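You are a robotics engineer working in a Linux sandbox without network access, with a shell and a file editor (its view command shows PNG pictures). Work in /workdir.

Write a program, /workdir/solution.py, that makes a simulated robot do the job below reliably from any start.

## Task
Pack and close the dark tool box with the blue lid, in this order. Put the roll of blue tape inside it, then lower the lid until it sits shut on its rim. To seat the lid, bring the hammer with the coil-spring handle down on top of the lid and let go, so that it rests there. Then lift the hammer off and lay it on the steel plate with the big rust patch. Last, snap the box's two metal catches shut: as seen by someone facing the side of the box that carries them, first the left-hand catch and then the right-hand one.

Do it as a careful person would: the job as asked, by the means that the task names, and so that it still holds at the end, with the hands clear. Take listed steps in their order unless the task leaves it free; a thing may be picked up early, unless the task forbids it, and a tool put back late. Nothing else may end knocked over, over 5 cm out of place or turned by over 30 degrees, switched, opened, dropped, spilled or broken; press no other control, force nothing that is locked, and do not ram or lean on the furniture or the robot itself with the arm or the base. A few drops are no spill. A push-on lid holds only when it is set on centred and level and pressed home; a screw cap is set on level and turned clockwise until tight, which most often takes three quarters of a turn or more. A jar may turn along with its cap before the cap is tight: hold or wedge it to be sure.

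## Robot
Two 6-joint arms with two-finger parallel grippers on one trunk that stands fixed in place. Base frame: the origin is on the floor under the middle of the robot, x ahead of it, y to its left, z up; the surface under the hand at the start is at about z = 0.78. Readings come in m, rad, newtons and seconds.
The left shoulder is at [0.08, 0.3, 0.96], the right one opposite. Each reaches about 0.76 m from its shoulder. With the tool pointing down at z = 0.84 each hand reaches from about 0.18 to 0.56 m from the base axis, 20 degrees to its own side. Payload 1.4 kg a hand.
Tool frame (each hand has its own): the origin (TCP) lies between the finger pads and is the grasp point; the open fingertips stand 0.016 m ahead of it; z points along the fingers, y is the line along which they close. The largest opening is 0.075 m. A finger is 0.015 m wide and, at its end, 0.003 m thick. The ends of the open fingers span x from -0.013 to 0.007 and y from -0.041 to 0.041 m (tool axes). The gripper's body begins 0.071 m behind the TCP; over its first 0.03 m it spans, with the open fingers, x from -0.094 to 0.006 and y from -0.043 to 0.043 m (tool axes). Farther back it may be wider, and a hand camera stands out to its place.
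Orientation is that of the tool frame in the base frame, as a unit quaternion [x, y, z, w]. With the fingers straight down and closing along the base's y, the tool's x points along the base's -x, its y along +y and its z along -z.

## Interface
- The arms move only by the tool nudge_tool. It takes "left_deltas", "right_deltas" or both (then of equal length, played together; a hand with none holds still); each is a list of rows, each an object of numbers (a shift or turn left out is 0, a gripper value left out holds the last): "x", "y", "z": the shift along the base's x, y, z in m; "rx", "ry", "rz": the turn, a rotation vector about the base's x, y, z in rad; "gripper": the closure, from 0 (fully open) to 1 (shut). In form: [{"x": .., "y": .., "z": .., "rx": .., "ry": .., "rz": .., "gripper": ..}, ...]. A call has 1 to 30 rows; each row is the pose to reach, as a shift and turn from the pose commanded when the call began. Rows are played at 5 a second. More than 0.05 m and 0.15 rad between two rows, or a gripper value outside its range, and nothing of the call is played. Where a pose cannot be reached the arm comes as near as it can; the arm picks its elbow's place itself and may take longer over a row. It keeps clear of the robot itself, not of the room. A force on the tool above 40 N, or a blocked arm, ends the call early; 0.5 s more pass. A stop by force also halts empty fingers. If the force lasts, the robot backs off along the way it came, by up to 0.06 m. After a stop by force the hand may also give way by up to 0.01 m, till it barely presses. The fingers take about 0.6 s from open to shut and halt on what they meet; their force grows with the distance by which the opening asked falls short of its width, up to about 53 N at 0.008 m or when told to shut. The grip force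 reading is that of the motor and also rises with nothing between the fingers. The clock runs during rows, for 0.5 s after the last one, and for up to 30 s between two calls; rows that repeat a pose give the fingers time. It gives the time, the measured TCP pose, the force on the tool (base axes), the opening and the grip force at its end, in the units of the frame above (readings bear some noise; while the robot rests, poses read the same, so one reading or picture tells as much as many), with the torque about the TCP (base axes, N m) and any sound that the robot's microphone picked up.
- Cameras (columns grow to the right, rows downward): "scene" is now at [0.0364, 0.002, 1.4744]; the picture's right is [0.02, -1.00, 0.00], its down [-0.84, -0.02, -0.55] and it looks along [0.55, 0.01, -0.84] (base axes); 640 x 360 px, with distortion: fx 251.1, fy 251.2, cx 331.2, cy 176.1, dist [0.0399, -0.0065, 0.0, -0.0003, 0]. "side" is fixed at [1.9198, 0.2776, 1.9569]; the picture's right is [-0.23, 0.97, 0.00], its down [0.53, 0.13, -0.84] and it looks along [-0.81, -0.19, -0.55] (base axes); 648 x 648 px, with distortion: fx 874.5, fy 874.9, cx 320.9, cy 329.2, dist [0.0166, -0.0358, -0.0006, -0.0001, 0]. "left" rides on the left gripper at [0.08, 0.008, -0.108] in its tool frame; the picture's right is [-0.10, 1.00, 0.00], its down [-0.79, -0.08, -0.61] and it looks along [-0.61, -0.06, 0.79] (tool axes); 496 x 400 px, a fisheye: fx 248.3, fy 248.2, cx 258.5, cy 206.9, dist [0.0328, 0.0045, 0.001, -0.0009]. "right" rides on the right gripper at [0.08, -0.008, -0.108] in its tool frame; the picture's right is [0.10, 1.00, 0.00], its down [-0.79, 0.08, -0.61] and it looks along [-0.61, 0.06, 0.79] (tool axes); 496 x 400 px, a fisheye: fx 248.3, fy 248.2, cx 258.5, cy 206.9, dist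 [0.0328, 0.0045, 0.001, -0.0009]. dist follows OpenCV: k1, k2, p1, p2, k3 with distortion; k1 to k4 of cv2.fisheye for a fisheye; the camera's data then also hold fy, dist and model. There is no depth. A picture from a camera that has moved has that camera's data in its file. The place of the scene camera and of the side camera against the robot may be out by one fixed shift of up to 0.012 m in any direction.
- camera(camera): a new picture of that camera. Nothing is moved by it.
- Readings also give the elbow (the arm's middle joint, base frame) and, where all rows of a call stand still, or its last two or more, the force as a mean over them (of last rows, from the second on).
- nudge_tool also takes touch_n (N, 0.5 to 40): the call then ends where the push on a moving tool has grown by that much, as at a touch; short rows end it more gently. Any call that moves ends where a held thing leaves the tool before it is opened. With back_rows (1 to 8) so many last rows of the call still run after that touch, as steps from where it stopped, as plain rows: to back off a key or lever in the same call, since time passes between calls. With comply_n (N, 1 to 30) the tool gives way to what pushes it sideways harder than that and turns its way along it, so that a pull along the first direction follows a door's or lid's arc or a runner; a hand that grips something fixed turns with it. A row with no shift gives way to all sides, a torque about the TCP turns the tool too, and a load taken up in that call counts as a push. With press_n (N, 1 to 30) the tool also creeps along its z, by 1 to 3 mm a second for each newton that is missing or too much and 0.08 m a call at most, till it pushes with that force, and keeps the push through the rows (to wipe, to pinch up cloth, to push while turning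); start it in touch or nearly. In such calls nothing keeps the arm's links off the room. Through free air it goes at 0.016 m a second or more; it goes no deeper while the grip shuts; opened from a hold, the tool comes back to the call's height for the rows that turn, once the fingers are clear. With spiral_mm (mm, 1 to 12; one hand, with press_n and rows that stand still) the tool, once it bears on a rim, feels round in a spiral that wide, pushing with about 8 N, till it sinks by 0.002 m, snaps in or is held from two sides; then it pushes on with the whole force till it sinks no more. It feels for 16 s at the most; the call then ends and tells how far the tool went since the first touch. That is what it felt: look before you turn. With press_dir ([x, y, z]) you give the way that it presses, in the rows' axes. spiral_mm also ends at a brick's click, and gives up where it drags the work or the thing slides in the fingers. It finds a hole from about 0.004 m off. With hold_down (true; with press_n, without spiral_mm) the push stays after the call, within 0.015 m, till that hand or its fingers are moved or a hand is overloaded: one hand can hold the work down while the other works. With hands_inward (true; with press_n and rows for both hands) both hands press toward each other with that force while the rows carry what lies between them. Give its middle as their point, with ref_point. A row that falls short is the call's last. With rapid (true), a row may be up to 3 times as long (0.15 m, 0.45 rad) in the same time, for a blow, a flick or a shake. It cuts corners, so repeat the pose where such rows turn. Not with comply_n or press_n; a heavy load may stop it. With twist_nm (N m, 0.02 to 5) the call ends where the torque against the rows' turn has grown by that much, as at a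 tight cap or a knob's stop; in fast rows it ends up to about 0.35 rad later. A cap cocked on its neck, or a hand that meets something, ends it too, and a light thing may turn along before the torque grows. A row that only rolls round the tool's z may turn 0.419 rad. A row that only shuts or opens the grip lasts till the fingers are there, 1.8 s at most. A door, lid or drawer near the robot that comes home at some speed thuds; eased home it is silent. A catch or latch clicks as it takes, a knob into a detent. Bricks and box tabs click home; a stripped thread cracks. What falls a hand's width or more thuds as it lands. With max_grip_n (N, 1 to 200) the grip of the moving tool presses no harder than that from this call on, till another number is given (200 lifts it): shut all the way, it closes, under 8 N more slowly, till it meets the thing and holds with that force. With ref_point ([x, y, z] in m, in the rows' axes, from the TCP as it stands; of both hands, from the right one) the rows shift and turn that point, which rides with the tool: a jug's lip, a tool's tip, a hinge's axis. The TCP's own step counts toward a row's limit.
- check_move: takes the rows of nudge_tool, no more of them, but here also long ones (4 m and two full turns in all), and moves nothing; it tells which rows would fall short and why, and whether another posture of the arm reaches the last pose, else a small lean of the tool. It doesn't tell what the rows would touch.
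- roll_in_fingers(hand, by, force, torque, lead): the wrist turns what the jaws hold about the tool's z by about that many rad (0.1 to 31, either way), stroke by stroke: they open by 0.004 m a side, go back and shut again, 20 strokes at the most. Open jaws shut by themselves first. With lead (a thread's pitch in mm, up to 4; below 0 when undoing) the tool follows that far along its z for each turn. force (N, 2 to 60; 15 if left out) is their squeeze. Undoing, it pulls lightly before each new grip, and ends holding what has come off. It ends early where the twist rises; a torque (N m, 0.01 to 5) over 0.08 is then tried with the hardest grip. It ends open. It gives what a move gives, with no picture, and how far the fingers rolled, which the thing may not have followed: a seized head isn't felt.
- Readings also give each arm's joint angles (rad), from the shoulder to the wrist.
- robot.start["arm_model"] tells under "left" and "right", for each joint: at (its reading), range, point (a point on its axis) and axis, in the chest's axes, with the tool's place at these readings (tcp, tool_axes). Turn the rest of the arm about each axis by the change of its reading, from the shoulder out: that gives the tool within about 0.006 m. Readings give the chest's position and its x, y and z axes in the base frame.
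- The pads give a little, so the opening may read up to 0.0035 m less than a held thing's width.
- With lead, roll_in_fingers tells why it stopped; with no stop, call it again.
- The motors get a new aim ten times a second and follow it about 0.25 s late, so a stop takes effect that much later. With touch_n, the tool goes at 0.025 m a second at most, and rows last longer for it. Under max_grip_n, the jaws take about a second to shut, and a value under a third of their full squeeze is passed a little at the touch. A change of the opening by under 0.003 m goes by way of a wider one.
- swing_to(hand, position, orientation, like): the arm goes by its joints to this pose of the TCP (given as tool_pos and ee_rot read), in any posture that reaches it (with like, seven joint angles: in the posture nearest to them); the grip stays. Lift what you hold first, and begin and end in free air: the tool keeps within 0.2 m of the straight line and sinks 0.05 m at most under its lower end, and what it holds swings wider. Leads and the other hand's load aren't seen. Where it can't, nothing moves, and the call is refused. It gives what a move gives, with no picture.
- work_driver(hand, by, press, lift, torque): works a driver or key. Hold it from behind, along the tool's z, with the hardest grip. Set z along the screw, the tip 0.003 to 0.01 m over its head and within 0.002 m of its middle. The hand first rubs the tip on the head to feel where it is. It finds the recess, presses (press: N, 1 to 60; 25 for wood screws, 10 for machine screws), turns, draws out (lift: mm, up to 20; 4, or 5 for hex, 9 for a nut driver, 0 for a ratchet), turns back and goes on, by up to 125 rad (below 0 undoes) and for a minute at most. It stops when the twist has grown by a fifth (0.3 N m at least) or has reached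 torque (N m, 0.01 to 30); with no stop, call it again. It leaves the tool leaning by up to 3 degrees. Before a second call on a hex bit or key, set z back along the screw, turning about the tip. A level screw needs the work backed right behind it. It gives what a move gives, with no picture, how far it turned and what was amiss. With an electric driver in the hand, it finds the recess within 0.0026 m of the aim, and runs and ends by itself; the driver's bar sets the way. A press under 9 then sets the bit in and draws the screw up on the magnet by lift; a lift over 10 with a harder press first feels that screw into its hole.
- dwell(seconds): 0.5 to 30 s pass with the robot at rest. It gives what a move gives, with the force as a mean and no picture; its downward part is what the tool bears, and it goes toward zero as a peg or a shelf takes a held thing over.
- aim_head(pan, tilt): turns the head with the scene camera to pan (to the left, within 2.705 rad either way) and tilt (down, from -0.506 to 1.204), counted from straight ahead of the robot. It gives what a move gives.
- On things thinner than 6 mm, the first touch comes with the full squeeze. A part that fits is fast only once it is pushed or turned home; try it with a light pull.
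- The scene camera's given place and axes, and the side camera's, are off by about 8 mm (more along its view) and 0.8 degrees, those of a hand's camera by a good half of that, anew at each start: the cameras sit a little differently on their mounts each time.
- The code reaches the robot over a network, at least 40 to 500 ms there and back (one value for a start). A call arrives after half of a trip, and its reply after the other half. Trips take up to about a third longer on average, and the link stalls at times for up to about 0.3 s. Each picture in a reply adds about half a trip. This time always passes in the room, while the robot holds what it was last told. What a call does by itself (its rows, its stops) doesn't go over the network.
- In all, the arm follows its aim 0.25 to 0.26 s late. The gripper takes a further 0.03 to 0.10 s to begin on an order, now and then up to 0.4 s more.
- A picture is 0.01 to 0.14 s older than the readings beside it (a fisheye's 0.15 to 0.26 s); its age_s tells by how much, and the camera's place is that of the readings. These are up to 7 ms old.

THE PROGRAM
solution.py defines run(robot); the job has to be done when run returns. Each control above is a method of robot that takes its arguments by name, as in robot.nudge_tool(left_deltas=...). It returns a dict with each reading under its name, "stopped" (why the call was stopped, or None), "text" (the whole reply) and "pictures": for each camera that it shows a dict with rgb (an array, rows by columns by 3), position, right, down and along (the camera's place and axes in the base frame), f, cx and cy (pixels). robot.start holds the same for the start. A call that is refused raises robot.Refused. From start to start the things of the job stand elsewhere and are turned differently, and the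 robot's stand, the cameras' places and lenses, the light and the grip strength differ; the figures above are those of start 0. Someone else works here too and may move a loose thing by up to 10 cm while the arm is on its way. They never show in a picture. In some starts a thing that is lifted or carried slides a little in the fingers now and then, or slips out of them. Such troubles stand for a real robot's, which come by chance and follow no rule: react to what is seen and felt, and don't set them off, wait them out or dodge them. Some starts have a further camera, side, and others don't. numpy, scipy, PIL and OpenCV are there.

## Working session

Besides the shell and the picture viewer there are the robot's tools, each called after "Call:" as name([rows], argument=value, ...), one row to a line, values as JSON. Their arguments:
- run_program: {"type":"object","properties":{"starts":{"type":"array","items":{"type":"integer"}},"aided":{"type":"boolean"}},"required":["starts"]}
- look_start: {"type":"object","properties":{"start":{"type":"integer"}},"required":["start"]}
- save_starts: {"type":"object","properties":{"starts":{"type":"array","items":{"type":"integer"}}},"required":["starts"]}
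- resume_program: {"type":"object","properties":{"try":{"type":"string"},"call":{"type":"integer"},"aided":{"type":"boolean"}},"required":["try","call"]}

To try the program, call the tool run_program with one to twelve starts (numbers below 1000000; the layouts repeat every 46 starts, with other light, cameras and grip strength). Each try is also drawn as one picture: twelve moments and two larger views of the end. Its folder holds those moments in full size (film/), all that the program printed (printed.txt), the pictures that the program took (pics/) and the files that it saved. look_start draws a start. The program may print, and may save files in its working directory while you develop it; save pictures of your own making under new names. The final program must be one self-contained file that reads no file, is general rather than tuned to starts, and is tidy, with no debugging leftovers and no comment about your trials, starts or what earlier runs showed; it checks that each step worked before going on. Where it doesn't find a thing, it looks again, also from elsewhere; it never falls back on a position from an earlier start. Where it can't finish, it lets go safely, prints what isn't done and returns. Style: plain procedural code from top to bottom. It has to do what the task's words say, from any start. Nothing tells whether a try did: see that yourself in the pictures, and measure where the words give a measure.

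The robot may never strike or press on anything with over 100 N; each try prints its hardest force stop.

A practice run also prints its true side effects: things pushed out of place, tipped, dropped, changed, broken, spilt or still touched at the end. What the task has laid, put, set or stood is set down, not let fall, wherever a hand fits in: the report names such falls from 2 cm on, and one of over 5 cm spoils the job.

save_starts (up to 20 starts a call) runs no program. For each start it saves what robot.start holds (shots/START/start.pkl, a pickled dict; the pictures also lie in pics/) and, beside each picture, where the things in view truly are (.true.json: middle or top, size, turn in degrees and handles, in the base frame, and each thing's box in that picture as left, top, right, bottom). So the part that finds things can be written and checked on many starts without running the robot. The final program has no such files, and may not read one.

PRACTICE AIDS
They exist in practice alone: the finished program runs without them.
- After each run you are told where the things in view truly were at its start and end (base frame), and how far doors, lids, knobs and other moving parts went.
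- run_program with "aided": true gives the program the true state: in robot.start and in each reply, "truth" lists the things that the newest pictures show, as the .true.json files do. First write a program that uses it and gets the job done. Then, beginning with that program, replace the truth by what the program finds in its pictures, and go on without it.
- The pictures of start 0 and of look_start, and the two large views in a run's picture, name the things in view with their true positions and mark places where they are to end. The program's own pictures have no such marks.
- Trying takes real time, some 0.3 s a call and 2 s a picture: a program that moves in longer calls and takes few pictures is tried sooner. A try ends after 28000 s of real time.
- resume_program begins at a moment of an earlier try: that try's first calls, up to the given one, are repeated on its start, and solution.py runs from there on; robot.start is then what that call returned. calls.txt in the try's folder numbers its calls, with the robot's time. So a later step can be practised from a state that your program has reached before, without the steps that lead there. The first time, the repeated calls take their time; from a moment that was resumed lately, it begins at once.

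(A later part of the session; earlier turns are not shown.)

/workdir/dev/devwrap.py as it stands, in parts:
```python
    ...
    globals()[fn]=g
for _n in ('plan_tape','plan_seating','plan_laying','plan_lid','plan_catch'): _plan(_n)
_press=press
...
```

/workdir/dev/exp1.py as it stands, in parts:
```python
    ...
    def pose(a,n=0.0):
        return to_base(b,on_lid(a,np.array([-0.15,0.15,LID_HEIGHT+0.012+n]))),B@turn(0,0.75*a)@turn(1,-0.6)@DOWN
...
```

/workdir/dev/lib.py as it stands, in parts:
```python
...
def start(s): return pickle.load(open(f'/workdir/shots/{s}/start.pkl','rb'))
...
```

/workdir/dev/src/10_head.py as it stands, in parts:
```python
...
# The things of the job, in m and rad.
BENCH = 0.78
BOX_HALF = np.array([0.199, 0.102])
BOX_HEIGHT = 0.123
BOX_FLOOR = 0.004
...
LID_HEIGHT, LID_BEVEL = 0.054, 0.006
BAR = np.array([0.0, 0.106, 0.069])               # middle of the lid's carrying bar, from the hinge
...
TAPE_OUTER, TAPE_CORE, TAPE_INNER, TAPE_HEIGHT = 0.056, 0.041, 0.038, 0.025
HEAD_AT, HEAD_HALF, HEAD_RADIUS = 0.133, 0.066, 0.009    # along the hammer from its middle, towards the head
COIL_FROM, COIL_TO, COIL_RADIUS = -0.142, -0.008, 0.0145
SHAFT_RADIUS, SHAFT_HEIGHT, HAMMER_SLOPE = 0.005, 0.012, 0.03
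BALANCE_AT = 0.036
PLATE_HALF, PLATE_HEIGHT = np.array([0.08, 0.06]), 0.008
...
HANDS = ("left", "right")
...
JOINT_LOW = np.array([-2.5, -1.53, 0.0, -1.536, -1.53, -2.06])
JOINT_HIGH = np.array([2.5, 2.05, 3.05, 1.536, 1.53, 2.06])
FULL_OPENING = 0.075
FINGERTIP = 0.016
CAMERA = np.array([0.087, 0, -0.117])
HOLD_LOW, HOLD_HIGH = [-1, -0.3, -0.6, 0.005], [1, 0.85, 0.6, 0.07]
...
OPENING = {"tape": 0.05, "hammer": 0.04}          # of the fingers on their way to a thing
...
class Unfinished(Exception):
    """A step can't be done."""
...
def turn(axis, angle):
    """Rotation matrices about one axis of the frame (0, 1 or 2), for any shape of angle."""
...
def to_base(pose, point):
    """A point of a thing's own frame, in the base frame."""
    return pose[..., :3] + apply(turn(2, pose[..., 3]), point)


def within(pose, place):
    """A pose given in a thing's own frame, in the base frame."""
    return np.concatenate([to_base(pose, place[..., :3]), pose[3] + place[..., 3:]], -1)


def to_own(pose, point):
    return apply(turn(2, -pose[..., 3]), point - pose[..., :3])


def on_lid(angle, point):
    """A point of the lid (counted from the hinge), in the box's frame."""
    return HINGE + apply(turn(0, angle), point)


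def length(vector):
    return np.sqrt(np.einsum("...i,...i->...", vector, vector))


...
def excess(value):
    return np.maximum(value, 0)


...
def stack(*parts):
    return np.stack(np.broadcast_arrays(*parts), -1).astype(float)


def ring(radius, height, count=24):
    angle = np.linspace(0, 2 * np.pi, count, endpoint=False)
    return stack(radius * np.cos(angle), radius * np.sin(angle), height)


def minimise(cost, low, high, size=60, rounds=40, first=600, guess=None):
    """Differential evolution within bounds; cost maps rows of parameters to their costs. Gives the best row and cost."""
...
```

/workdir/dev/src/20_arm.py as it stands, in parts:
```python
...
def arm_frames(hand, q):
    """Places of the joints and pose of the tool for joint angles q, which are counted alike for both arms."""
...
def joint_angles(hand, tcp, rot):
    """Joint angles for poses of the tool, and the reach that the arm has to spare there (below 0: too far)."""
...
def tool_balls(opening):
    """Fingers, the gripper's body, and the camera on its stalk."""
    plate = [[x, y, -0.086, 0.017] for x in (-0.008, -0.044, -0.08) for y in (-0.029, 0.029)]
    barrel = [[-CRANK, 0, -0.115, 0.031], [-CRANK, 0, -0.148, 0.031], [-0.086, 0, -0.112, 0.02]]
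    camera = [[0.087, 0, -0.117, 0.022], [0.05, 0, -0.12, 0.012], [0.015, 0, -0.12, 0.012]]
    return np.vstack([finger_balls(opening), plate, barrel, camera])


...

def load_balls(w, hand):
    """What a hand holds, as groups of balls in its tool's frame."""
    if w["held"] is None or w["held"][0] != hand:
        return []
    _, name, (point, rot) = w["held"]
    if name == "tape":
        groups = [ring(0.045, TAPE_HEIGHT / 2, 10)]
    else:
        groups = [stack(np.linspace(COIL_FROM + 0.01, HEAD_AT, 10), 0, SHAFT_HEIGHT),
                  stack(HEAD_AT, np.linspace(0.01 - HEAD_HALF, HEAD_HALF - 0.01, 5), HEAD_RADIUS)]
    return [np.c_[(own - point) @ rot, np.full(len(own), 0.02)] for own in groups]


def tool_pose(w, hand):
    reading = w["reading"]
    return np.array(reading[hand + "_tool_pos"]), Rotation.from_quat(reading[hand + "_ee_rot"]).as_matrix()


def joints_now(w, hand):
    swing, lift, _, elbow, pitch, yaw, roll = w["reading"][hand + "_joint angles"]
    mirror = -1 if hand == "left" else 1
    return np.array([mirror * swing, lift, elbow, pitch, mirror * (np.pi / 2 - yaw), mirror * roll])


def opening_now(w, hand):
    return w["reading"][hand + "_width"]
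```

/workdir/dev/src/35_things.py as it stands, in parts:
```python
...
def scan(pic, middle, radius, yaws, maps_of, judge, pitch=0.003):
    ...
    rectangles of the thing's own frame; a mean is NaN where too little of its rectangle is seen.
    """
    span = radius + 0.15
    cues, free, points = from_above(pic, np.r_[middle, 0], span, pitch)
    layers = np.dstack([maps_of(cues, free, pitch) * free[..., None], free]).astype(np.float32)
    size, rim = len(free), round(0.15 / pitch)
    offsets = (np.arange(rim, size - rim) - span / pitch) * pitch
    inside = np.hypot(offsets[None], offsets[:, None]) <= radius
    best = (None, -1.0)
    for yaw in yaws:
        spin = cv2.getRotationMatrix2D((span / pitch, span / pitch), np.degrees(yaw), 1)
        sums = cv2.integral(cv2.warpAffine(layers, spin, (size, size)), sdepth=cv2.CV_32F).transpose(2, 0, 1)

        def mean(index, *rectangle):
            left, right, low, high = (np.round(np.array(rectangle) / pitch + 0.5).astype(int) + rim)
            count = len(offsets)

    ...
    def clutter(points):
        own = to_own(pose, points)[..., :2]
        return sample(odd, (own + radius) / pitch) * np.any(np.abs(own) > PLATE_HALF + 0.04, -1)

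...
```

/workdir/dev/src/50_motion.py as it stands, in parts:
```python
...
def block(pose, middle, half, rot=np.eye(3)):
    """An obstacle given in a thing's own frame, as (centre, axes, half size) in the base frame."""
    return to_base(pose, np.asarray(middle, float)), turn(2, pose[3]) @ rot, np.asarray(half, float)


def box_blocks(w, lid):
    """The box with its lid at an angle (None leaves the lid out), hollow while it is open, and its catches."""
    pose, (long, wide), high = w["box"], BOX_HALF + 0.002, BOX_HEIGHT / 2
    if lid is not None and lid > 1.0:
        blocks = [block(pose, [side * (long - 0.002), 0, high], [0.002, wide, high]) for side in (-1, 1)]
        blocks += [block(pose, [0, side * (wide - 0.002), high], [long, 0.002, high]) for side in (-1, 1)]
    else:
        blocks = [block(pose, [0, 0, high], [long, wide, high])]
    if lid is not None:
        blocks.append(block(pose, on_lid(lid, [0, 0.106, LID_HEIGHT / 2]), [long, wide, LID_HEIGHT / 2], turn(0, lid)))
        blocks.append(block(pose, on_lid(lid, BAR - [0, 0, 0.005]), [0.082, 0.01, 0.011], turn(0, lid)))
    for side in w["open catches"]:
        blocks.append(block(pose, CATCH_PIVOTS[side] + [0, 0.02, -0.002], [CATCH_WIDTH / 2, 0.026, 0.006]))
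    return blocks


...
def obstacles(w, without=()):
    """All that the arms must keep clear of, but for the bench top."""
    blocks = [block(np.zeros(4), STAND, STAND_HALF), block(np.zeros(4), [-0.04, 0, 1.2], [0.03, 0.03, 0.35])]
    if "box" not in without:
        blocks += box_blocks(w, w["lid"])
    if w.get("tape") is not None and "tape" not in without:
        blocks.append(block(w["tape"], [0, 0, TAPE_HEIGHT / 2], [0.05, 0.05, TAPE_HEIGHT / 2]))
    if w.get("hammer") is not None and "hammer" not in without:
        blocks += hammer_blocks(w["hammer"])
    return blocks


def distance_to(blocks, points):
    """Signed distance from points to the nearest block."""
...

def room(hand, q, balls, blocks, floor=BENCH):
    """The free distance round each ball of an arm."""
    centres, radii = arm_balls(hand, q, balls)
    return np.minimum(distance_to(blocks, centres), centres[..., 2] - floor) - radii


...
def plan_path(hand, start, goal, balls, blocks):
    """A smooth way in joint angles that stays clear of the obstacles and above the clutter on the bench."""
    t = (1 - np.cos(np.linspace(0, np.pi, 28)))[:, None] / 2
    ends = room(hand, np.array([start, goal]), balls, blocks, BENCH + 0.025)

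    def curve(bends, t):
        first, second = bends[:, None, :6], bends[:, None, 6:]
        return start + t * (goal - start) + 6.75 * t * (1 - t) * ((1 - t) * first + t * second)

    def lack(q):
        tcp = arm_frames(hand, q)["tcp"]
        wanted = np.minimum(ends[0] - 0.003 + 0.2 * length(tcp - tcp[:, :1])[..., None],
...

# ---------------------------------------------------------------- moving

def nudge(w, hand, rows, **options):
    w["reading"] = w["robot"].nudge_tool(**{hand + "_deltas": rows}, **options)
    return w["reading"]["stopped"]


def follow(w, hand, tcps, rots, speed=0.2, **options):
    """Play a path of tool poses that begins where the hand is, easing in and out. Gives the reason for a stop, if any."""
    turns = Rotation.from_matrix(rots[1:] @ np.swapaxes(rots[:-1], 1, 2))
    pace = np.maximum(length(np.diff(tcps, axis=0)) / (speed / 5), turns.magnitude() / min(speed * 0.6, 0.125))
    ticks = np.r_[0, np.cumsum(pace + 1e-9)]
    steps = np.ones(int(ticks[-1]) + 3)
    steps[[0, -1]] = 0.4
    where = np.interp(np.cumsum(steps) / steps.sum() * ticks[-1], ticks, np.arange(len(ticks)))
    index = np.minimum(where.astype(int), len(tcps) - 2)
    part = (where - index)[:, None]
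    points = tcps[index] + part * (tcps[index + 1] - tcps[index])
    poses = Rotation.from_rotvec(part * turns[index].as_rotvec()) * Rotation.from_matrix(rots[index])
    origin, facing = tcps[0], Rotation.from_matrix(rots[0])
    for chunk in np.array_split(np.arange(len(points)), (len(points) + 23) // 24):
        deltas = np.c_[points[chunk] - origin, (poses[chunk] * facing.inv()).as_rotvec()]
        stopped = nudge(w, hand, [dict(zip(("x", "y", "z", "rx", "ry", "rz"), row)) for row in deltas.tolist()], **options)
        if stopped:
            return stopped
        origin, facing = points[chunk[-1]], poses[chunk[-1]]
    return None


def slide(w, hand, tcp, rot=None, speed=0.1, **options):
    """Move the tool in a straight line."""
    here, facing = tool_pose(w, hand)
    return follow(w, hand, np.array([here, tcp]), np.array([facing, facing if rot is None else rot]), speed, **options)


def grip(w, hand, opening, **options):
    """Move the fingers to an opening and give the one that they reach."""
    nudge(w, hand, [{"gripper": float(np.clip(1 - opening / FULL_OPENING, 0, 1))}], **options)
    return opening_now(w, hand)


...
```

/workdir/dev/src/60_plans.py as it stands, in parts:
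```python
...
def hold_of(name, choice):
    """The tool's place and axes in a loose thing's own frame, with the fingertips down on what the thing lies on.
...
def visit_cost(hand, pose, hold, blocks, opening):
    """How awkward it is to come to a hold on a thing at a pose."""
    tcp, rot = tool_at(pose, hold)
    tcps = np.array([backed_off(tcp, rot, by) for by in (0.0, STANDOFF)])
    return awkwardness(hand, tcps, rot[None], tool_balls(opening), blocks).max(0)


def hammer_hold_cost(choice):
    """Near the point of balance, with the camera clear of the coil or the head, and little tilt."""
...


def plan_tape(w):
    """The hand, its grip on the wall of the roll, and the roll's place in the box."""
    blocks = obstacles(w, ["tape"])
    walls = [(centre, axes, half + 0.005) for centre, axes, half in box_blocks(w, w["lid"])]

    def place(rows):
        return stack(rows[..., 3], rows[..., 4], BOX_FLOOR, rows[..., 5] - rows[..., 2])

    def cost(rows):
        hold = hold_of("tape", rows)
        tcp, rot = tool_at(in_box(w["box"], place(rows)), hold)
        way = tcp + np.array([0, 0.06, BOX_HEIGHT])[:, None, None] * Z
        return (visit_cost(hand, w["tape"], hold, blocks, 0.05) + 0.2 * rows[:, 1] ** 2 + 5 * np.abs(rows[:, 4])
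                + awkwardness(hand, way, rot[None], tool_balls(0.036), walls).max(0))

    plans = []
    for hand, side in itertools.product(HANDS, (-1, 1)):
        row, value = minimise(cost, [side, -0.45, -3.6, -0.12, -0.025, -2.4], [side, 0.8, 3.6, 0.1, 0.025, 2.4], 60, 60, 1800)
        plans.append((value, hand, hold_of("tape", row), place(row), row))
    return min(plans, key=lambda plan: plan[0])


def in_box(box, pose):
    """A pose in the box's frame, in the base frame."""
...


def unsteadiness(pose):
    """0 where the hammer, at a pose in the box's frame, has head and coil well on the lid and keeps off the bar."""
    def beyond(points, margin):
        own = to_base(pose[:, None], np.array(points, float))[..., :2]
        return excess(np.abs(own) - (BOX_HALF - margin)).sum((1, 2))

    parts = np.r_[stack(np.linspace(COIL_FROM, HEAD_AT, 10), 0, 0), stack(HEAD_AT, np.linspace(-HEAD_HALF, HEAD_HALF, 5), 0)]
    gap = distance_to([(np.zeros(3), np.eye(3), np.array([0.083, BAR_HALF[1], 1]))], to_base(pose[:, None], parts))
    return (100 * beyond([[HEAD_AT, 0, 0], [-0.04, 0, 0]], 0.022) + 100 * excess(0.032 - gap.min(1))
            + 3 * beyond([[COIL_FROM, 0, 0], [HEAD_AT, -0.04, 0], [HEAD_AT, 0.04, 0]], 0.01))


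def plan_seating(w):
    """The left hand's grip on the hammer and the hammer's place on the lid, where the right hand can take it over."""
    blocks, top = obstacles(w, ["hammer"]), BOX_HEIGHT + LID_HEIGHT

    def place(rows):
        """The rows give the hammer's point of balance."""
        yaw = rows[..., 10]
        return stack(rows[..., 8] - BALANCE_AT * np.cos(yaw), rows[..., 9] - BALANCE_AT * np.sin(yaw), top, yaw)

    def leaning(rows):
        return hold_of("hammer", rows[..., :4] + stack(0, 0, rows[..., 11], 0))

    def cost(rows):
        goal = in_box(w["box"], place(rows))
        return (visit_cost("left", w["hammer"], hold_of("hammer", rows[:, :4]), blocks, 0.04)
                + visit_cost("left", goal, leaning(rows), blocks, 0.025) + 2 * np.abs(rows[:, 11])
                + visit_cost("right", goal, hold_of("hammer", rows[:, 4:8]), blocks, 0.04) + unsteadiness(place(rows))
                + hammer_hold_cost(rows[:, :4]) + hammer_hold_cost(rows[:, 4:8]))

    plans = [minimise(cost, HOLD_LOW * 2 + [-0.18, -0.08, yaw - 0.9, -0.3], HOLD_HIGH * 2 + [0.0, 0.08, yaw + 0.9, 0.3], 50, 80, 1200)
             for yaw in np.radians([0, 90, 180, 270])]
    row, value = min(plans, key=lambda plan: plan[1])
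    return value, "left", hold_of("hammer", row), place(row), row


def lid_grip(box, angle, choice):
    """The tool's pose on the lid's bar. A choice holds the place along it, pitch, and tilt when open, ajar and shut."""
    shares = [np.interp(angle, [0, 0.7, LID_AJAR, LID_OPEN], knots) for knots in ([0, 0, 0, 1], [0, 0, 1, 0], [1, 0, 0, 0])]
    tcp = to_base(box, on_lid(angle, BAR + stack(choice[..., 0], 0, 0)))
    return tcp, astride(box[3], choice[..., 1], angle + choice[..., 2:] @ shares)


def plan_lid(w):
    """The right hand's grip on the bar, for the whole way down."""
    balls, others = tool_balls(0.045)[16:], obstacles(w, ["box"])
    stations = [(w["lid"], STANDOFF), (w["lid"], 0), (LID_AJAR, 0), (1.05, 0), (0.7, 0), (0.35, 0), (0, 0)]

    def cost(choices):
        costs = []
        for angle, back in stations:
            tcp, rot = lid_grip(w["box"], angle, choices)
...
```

```bash
cd /workdir && cat > dev/ed.py <<'E'
H='/workdir/dev/src/10_head.py';A='/workdir/dev/src/20_arm.py';P='/workdir/dev/src/30_pictures.py';T='/workdir/dev/src/35_things.py';M='/workdir/dev/src/50_motion.py';L='/workdir/dev/src/60_plans.py';F='/workdir/dev/src/70_finding.py';S='/workdir/dev/src/80_steps.py'
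ALL=[H,A,P,T,M,L,F,S]
def sub(a,b,n=1):
    hits=[p for p in ALL if a in open(p).read()]
    if not hits or (n==1 and (len(hits)>1 or open(hits[0]).read().count(a)>1)): print('!! NOT APPLIED (%d files):'%len(hits),a[:90]);return
    for p in hits:
        s=open(p).read();open(p,'w').write(s.replace(a,b))
def between(a,b,new):
    "replace from the start of a up to the start of b (None: end of file)"
    hits=[p for p in ALL if a in open(p).read()]
    if len(hits)!=1: print('!! NOT APPLIED',a);return
    s=open(hits[0]).read();i=s.index(a);j=len(s) if b is None else s.index(b,i+1);open(hits[0],'w').write(s[:i]+new+s[j:])
def func(name,new):
    "replace a whole top-level function"
    import re
    hits=[p for p in ALL if '\ndef %s('%name in open(p).read()]
    if len(hits)!=1: print('!! NOT APPLIED',name);return
    s=open(hits[0]).read();i=s.index('\ndef %s('%name)+1;m=re.search(r'\n\n\n(?=[^\s])',s[i:]);j=len(s) if m is None else i+m.start()
    if new.strip(): s=s[:i]+new.strip('\n')+(s[j:] if m else '\n')
    else: s=s[:i]+s[j+3:] if m else s[:i].rstrip('\n')+'\n'
    open(hits[0],'w').write(s)
E
python3 - <<'E'
exec(open('/workdir/dev/ed.py').read())
sub('best = (None, -1.0)','best = (np.r_[middle, 0], -1.0)')
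between('# ---------------------------------------------------------------- moving',None,'''# ---------------------------------------------------------------- moving

def nudge(w, hand, rows, **options):
    w["reading"] = w["robot"].nudge_tool(**{hand + "_deltas": rows}, **options)
    w["heard"] += w["reading"].get("heard") or ""
    if w["reading"]["stopped"]:
        raise Unfinished("the %s hand was stopped: %s" % (hand, w["reading"]["stopped"]))


def follow(w, hand, tcps, rots, speed):
    """Play a path of tool poses that begins where the hand is, easing in and out."""
    turns = Rotation.from_matrix(rots[1:] @ np.swapaxes(rots[:-1], 1, 2))
    pace = np.maximum(length(np.diff(tcps, axis=0)) / (speed / 5), turns.magnitude() / min(speed * 0.6 + 0.02, 0.125))
    ticks = np.r_[0, np.cumsum(pace + 1e-9)]
    steps = np.ones(int(ticks[-1]) + 3)
    steps[[0, -1]] = 0.4
    where = np.interp(np.cumsum(steps) / steps.sum() * ticks[-1], ticks, np.arange(len(ticks)))
    index = np.minimum(where.astype(int), len(tcps) - 2)
    part = (where - index)[:, None]
    points = tcps[index] + part * (tcps[index + 1] - tcps[index])
    poses = Rotation.from_rotvec(part * turns[index].as_rotvec()) * Rotation.from_matrix(rots[index])
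    origin, facing = tcps[0], Rotation.from_matrix(rots[0])
    for chunk in np.array_split(np.arange(len(points)), (len(points) + 29) // 30):
        deltas = np.c_[points[chunk] - origin, (poses[chunk] * facing.inv()).as_rotvec()]
        nudge(w, hand, [dict(zip(("x", "y", "z", "rx", "ry", "rz"), row)) for row in deltas.tolist()])
        origin, facing = points[chunk[-1]], poses[chunk[-1]]


def slide(w, hand, tcp, rot, speed=0.1, tolerance=1.0):
    """Move the tool in a straight line. Its soft joints fall short, so it is sent on till it is within a tolerance."""
    for _ in range(3):
        here, facing = tool_pose(w, hand)
        follow(w, hand, np.array([here, tcp]), np.array([facing, rot]), speed)
        if length(tool_pose(w, hand)[0] - tcp) < tolerance:
            break


def press(w, hand, force, seconds):
    """Creep down until the tool bears on something with a force."""
    nudge(w, hand, [{}] * round(5 * seconds), press_n=force, press_dir=[0, 0, -1])


def grip(w, hand, opening, force=200):
    """Move the fingers to an opening and give the one that they reach."""
    nudge(w, hand, [{"gripper": float(np.clip(1 - opening / FULL_OPENING, 0, 1))}], max_grip_n=force)
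    return opening_now(w, hand)


def travel(w, hand, goal):
    """Take an arm, and what it holds, to joint angles by a clear way."""
    balls = np.vstack([tool_balls(opening_now(w, hand)), *load_balls(w, hand)])
    goal = np.clip(goal, JOINT_LOW + 0.02, JOINT_HIGH - 0.02)
    blocks = obstacles(w, [w["held"][1]] if w["held"] else [])
    f = arm_frames(hand, plan_path(hand, joints_now(w, hand), goal, balls, blocks))
    follow(w, hand, f["tcp"], f["rot"], 0.22)


def parked(w, hand):
    return np.abs(joints_now(w, hand) - PARKED[hand]).max() < 0.25


def park(w, *hands):
    """Draw arms back to their own sides, high above the bench and out of the head camera's way."""
    for hand in hands:
        if not parked(w, hand):
            travel(w, hand, PARKED[hand])


def go(w, hand, tcp, rot):
    """Take one hand to a pose, with the other out of its way."""
    park(w, *(other for other in HANDS if other != hand))
    travel(w, hand, joint_angles(hand, tcp, rot)[0])
''')
sub('''    if "box" not in without:
        blocks += box_blocks(w, w["lid"])
    if w.get("tape") is not None and "tape" not in without:''','''    if w["box"] is None:
        blocks.append(block(np.zeros(4), [0.7, 0, BENCH], [0.4, 0.4, 0.33]))
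    elif "box" not in without:
        blocks += box_blocks(w, w["lid"])
    if w["tape"] is not None and "tape" not in without:''')
sub('w.get("hammer")','w["hammer"]');sub(', BENCH + 0.025)',')',0)
sub('''    """The box with its lid at an angle (None leaves the lid out), hollow while it is open, and its catches."""''','''    """The box with its lid at an angle, hollow while it is open, and its catches."""''')
sub('if lid is not None and lid > 1.0:','if lid > 1.0:')
sub('''    if lid is not None:
        blocks.append(block(pose, on_lid(lid, [0, 0.106, LID_HEIGHT / 2]), [long, wide, LID_HEIGHT / 2], turn(0, lid)))
        blocks.append(block(pose, on_lid(lid, BAR - [0, 0, 0.005]), [0.082, 0.01, 0.011], turn(0, lid)))
''','''    blocks.append(block(pose, on_lid(lid, [0, 0.106, LID_HEIGHT / 2]), [long, wide, LID_HEIGHT / 2], turn(0, lid)))
    blocks.append(block(pose, on_lid(lid, BAR - [0, 0, 0.005]), [0.082, 0.01, 0.011], turn(0, lid)))
''')
sub('def room(hand, q, balls, blocks, floor=BENCH):','def room(hand, q, balls, blocks):');sub('centres[..., 2] - floor','centres[..., 2] - CLUTTER_TOP')
sub('BENCH = 0.78\n','BENCH = 0.78\nCLUTTER_TOP = BENCH + 0.05\n')
sub('FULL_OPENING = 0.075\n','PARKED = {"left": np.array([0.95, -0.25, 1.9, 1.05, 0, 0]), "right": np.array([-0.95, -0.25, 1.9, 1.05, 0, 0])}\nFULL_OPENING = 0.075\n')
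func('in_box','');sub('in_box(','within(',0)
sub('''        plans.append((value, hand, hold_of("tape", row), place(row), row))
''','''        plans.append((value, hand, hold_of("tape", row), place(row), hold_of("tape", row)))
''');sub('visit_cost(hand, w["tape"], hold, blocks, 0.05)','visit_cost(hand, w["tape"], hold, blocks, OPENING["tape"])')
func('plan_seating','''def plan_seating(w):
    """The nearer hand's grip on the hammer, and the hammer's place on the lid, where the right hand can take it over."""
    hand, blocks = "left" if to_own(w["box"], w["hammer"][:3])[1] > -BOX_HALF[1] else "right", obstacles(w, ["hammer"])

    def place(rows):
        return balanced_on(rows[..., 8], rows[..., 9], BOX_HEIGHT + LID_HEIGHT, rows[..., 10])

    def leaning(rows):
        return hold_of("hammer", rows[..., :4] + stack(0, 0, rows[..., 11], 0))

    def cost(rows):
        goal = within(w["box"], place(rows))
        return (visit_cost(hand, w["hammer"], hold_of("hammer", rows[:, :4]), blocks, OPENING["hammer"])
                + visit_cost(hand, goal, leaning(rows), blocks, 0.025) + 2 * np.abs(rows[:, 11])
                + visit_cost("right", goal, hold_of("hammer", rows[:, 4:8]), blocks, OPENING["hammer"])
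                + hammer_hold_cost(rows[:, :4]) + hammer_hold_cost(rows[:, 4:8]) + unsteadiness(place(rows)))

    plans = [minimise(cost, HOLD_LOW * 2 + [-0.18, -0.08, yaw - 0.9, -0.25], HOLD_HIGH * 2 + [0.0, 0.08, yaw + 0.9, 0.25], 50, 80, 1200)
             for yaw in np.radians([0, 90, 180, 270])]
    row, value = min(plans, key=lambda plan: plan[1])
    return value, hand, hold_of("hammer", row), place(row), leaning(row)


def plan_laying(w, clutter):
    """The right hand's grip on the hammer, and how it lays the hammer on the plate, clear of the things around."""
    blocks = obstacles(w, ["hammer"])

    def place(rows):
        return balanced_on(0, 0, PLATE_HEIGHT, rows[..., 4])

    def leaning(rows):
        return hold_of("hammer", rows[..., :4] + stack(0, 0, rows[..., 5], 0))

    def cost(rows):
        goal = within(w["plate"], place(rows))
        parts = to_base(goal[:, None], hammer_line())
        return (visit_cost("right", w["hammer"], hold_of("hammer", rows[:, :4]), blocks, OPENING["hammer"])
                + visit_cost("right", goal, leaning(rows), blocks, 0.025) + 2 * np.abs(rows[:, 5])
                + hammer_hold_cost(rows[:, :4]) + 0.4 * np.sin(rows[:, 4]) ** 4
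                + 50 * excess(0.045 - distance_to(blocks, parts).min(1)) + 1.5 * clutter(parts).max(1))

    plans = [minimise(cost, HOLD_LOW + [yaw - 0.9, -0.25], HOLD_HIGH + [yaw + 0.9, 0.25], 40, 50, 900)
             for yaw in np.radians([0, 90, 180, 270])]
    row, value = min(plans, key=lambda plan: plan[1])
    return value, "right", hold_of("hammer", row), place(row), leaning(row)
''')
sub('''def unsteadiness(pose):''','''def balanced_on(x, y, z, yaw):
    """The hammer's pose with its point of balance over a point."""
    return stack(x - BALANCE_AT * np.cos(yaw), y - BALANCE_AT * np.sin(yaw), z, yaw)


def unsteadiness(pose):''')
sub('''    parts = np.r_[stack(np.linspace(COIL_FROM, HEAD_AT, 10), 0, 0), stack(HEAD_AT, np.linspace(-HEAD_HALF, HEAD_HALF, 5), 0)]
''','');sub('to_base(pose[:, None], parts))','to_base(pose[:, None], hammer_line()))')
sub('''    if name == "tape":
        groups = [ring(0.045, TAPE_HEIGHT / 2, 10)]
    else:
        groups = [stack(np.linspace(COIL_FROM + 0.01, HEAD_AT, 10), 0, SHAFT_HEIGHT),
                  stack(HEAD_AT, np.linspace(0.01 - HEAD_HALF, HEAD_HALF - 0.01, 5), HEAD_RADIUS)]
''','''    groups = [ring(0.045, TAPE_HEIGHT / 2, 10)] if name == "tape" else np.split(hammer_line(), [10])
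''')
sub('def load_balls(','''def hammer_line():
    """Ten points along the hammer's handle and five along its head."""
    return np.r_[stack(np.linspace(COIL_FROM, HEAD_AT, 10), 0, SHAFT_HEIGHT),
                 stack(HEAD_AT, np.linspace(-HEAD_HALF, HEAD_HALF, 5), HEAD_RADIUS)]


def load_balls(''')
E
dev/build.sh dev/devwrap.py dev/cheat.py; export OMP_NUM_THREADS=1; (python3 dev/t_p.py "range(0,46,2)" > /tmp/a.txt &  python3 dev/t_p.py "range(1,46,2)" > /tmp/b.txt; wait); sort -n /tmp/a.txt /tmp/b.txt
```

```text
0 | seat 0.85 [ 0.02 -0.    0.02] [ 0.57  0.08 -0.82] [-0.15  0.04  0.18  5.14] | lay 0.23 [ 0.04 -0.    0.02] [-0.41  0.19 -0.89] yaw own 13 base -159 3 2
1 | seat 0.56 [ 0.04 -0.    0.02] [-0.62  0.17 -0.76] [-0.05 -0.05  0.18  2.87] | lay 0.16 [0.04 0.   0.02] [-0.47 -0.06 -0.88] yaw own 1 base 140 3 1
2 | seat 1.02 [ 0.03 -0.    0.02] [ 0.55  0.25 -0.8 ] [-0.16  0.04  0.18  5.11] | lay 0.32 [ 0.04 -0.    0.02] [-0.47  0.26 -0.84] yaw own 1 base -151 3 1
3 | seat 0.51 [ 0.04 -0.    0.02] [-0.54  0.23 -0.81] [-0.05  0.07  0.18  3.28] | lay 0.31 [0.04 0.   0.02] [-0.57 -0.07 -0.82] yaw own -146 base 147 3 1
4 | seat 0.45 [ 0.04 -0.    0.02] [-0.54  0.24 -0.81] [-0.05  0.07  0.18  3.29] | lay 0.11 [ 0.04 -0.    0.02] [-0.36  0.   -0.93] yaw own 180 base 86 3 1
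5 | seat 0.55 [ 0.04 -0.    0.02] [-0.52  0.26 -0.82] [-0.05  0.07  0.18  3.29] | lay 0.14 [0.04 0.   0.02] [-0.47 -0.01 -0.88] yaw own -3 base 178 3 1
6 | seat 0.26 [ 0.04 -0.    0.02] [-0.47  0.08 -0.88] [-0.05  0.07  0.18  3.28] | lay 0.15 [0.04 0.   0.02] [-0.47 -0.01 -0.88] yaw own -173 base 176 3 1
7 | seat 0.43 [ 0.04 -0.    0.02] [-0.53  0.14 -0.83] [-0.05  0.07  0.18  3.29] | lay 0.29 [0.04 0.   0.02] [-0.56 -0.11 -0.82] yaw own 147 base -143 3 1
8 | seat 0.67 [ 0.03 -0.    0.02] [-0.03  0.33 -0.94] [-0.06  0.06  0.18  3.65] | lay 0.23 [0.04 0.   0.02] [-0.56 -0.02 -0.83] yaw own -0 base 168 3 1
9 | seat 0.70 [ 0.04 -0.    0.02] [-0.56  0.33 -0.76] [-0.04  0.07  0.18  3.28] | lay 0.19 [0.04 0.   0.02] [-0.53 -0.04 -0.85] yaw own 177 base -160 3 1
10 | seat 0.42 [ 0.04 -0.    0.02] [-0.23  0.24 -0.94] [-0.05  0.06  0.18  3.39] | lay 0.13 [ 0.04 -0.    0.02] [-0.37  0.   -0.93] yaw own -180 base 124 3 1
11 | seat 0.62 [ 0.03 -0.    0.02] [ 0.51  0.15 -0.85] [-0.11  0.04  0.18  4.32] | lay 0.12 [ 0.04 -0.    0.02] [-0.36  0.04 -0.93] yaw own 5 base 122 3 1
12 | seat 0.73 [0.04 0.   0.02] [-0.53 -0.2  -0.83] [-0.12 -0.04  0.18  1.96] | lay 0.13 [0.04 0.   0.02] [ 0.02 -0.16 -0.99] yaw own -4 base 177 3 1
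13 | seat 0.87 [0.04 0.   0.02] [-0.61 -0.15 -0.78] [-0.13 -0.04  0.18  1.96] | lay 0.20 [0.04 0.   0.02] [ 0.02 -0.23 -0.97] yaw own 177 base 129 3 1
14 | seat 0.31 [ 0.04 -0.    0.02] [-0.5   0.1  -0.86] [-0.05  0.07  0.18  3.28] | lay 0.33 [0.04 0.   0.02] [-0.48 -0.06 -0.87] yaw own 53 base 169 3 1
15 | seat 0.63 [ 0.04 -0.    0.02] [-0.63  0.18 -0.75] [-0.05 -0.05  0.18  2.87] | lay 0.17 [0.04 0.   0.02] [-0.49 -0.08 -0.87] yaw own 0 base 102 3 1
16 | seat 0.86 [ 0.04 -0.    0.02] [-0.64  0.28 -0.71] [-0.04  0.07  0.18  3.09] | lay 0.72 [0.04 0.   0.02] [-0.12 -0.12 -0.99] yaw own -24 base 162 3 1
17 | seat 0.56 [ 0.04 -0.    0.02] [-0.59  0.25 -0.77] [-0.05  0.07  0.18  3.29] | lay 0.12 [0.04 0.   0.02] [-0.41 -0.01 -0.91] yaw own 0 base 114 3 1
18 | seat 0.98 [0.04 0.   0.02] [-0.57 -0.35 -0.74] [-0.15 -0.04  0.18  1.18] | lay 0.10 [0.03 0.   0.02] [ 0.3  -0.01 -0.95] yaw own 8 base -35 3 1
19 | seat 1.35 [ 0.04 -0.    0.02] [-0.08  0.49 -0.87] [-0.05  0.07  0.18  3.4 ] | lay 0.43 [ 0.05 -0.    0.02] [-0.66  0.02 -0.75] yaw own 179 base -164 3 1
20 | seat 0.58 [ 0.04 -0.    0.02] [-0.05  0.31 -0.95] [-0.05  0.06  0.18  3.54] | lay 0.16 [ 0.04 -0.    0.02] [-0.46  0.   -0.89] yaw own 1 base 176 3 1
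21 | seat 0.60 [ 0.04 -0.    0.02] [-0.55  0.29 -0.78] [-0.04  0.08  0.18  3.14] | lay 0.34 [0.04 0.   0.02] [-0.26 -0.   -0.97] yaw own 117 base -144 3 1
22 | seat 0.23 [ 0.04 -0.    0.02] [-0.4   0.07 -0.91] [-0.05  0.07  0.18  3.29] | lay 0.14 [0.04 0.   0.02] [-0.44 -0.02 -0.9 ] yaw own 1 base 162 4 2
23 | seat 0.31 [ 0.04 -0.    0.02] [-0.45  0.04 -0.89] [-0.04  0.07  0.18  3.29] | lay 0.24 [0.04 0.   0.02] [-0.54 -0.11 -0.83] yaw own 169 base -147 4 2
24 | seat 0.48 [ 0.04 -0.    0.02] [-0.54  0.25 -0.8 ] [-0.05  0.07  0.18  3.28] | lay 0.12 [0.04 0.   0.02] [-0.4  -0.   -0.92] yaw own 171 base -150 4 2
25 | seat 0.34 [ 0.04 -0.    0.02] [-0.49  0.09 -0.87] [-0.05  0.06  0.18  3.31] | lay 0.24 [0.04 0.   0.02] [-0.54 -0.11 -0.84] yaw own 2 base 75 4 2
26 | seat 0.77 [ 0.03 -0.    0.02] [ 0.5   0.25 -0.83] [-0.13  0.04  0.18  4.32] | lay 0.12 [ 0.04 -0.    0.02] [-0.44  0.02 -0.9 ] yaw own -2 base 176 4 2
27 | seat 0.40 [ 0.04 -0.    0.02] [-0.56  0.16 -0.81] [-0.05 -0.05  0.18  2.87] | lay 0.10 [0.04 0.   0.02] [-0.23 -0.05 -0.97] yaw own 179 base 150 4 2
28 | seat 0.46 [ 0.04 -0.    0.02] [-0.12  0.27 -0.96] [-0.05  0.06  0.18  3.37] | lay 0.18 [0.04 0.   0.02] [-0.48 -0.03 -0.88] yaw own 169 base -151 4 2
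29 | seat 1.12 [ 0.03 -0.    0.02] [ 0.52  0.18 -0.83] [-0.16  0.04  0.18  5.1 ] | lay 0.66 [ 0.04 -0.    0.02] [-0.63  0.33 -0.71] yaw own -1 base -104 4 2
30 | seat 0.94 [0.04 0.   0.02] [-0.59 -0.19 -0.78] [-0.09 -0.05  0.18  2.24] | lay 0.30 [0.04 0.   0.02] [ 0.07 -0.32 -0.94] yaw own -175 base -54 4 2
31 | seat 0.64 [ 0.04 -0.    0.02] [-0.63  0.14 -0.76] [-0.04 -0.04  0.18  3.14] | lay 0.31 [0.04 0.   0.02] [-0.57 -0.17 -0.8 ] yaw own -179 base 148 4 2
32 | seat 0.65 [ 0.03 -0.    0.02] [ 0.5   0.21 -0.84] [-0.11  0.04  0.18  4.32] | lay 0.42 [ 0.04 -0.    0.02] [-0.32  0.02 -0.95] yaw own -111 base -180 4 2
33 | seat 0.72 [ 0.04 -0.    0.02] [-0.56  0.32 -0.76] [-0.04  0.08  0.18  3.21] | lay 0.22 [0.04 0.   0.02] [-0.57 -0.03 -0.82] yaw own 175 base -145 4 2
34 | seat 0.87 [ 0.02 -0.    0.02] [ 0.57  0.05 -0.82] [-0.16  0.04  0.18  5.15] | lay 0.36 [ 0.04 -0.    0.02] [ 0.05  0.14 -0.99] yaw own -117 base -32 4 1
35 | seat 0.69 [ 0.03 -0.    0.02] [ 0.24  0.42 -0.87] [-0.05  0.07  0.18  3.3 ] | lay 0.10 [ 0.04 -0.    0.02] [-0.3   0.03 -0.95] yaw own 175 base -174 4 2
36 | seat 1.47 [0.05 0.   0.02] [-0.63 -0.42 -0.66] [-0.16 -0.04  0.18  1.18] | lay 0.17 [0.03 0.   0.02] [ 0.39 -0.11 -0.91] yaw own -156 base -45 4 2
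37 | seat 0.52 [ 0.04 -0.    0.02] [-0.59  0.13 -0.79] [-0.04  0.06  0.18  3.13] | lay 0.19 [0.04 0.   0.02] [-0.48 -0.05 -0.88] yaw own -147 base 150 4 2
38 | seat 0.63 [0.04 0.   0.02] [-0.55 -0.11 -0.83] [-0.04  0.05  0.18  3.13] | lay 0.44 [0.04 0.   0.02] [-0.63 -0.21 -0.75] yaw own -169 base 87 4 2
39 | seat 0.63 [0.04 0.   0.02] [-0.6  -0.02 -0.8 ] [-0.09 -0.05  0.18  2.24] | lay 0.09 [0.04 0.   0.02] [-0.07 -0.09 -0.99] yaw own 173 base -59 4 2
40 | seat 1.93 [ 0.01 -0.    0.02] [ 0.56  0.31 -0.77] [-0.13  0.04  0.18  4.32] | lay 0.15 [ 0.04 -0.    0.02] [-0.13  0.16 -0.98] yaw own 173 base -35 3 1
41 | seat 0.79 [ 0.03 -0.    0.02] [ 0.54  0.25 -0.8 ] [-0.13  0.04  0.18  4.32] | lay 0.15 [ 0.04 -0.    0.02] [-0.45  0.03 -0.89] yaw own -153 base 116 3 1
42 | seat 0.32 [ 0.04 -0.    0.02] [-0.5   0.11 -0.86] [-0.05  0.07  0.18  3.28] | lay 0.16 [0.04 0.   0.02] [-0.48 -0.04 -0.88] yaw own 180 base 149 4 2
43 | seat 1.39 [ 0.03 -0.    0.02] [ 0.52  0.44 -0.73] [-0.13  0.04  0.18  4.32] | lay 0.23 [ 0.04 -0.    0.02] [-0.51  0.16 -0.85] yaw own 170 base -122 3 2
44 | seat 0.68 [ 0.04 -0.    0.02] [-0.26  0.4  -0.88] [-0.05  0.06  0.18  3.4 ] | lay 0.17 [0.04 0.   0.02] [-0.48 -0.03 -0.88] yaw own 170 base -157 4 2
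45 | seat 0.30 [ 0.04 -0.    0.02] [-0.49  0.06 -0.87] [-0.04 -0.06  0.18  3.08] | lay 0.18 [0.04 0.   0.02] [-0.49 -0.11 -0.86] yaw own -2 base 171 4 2
```

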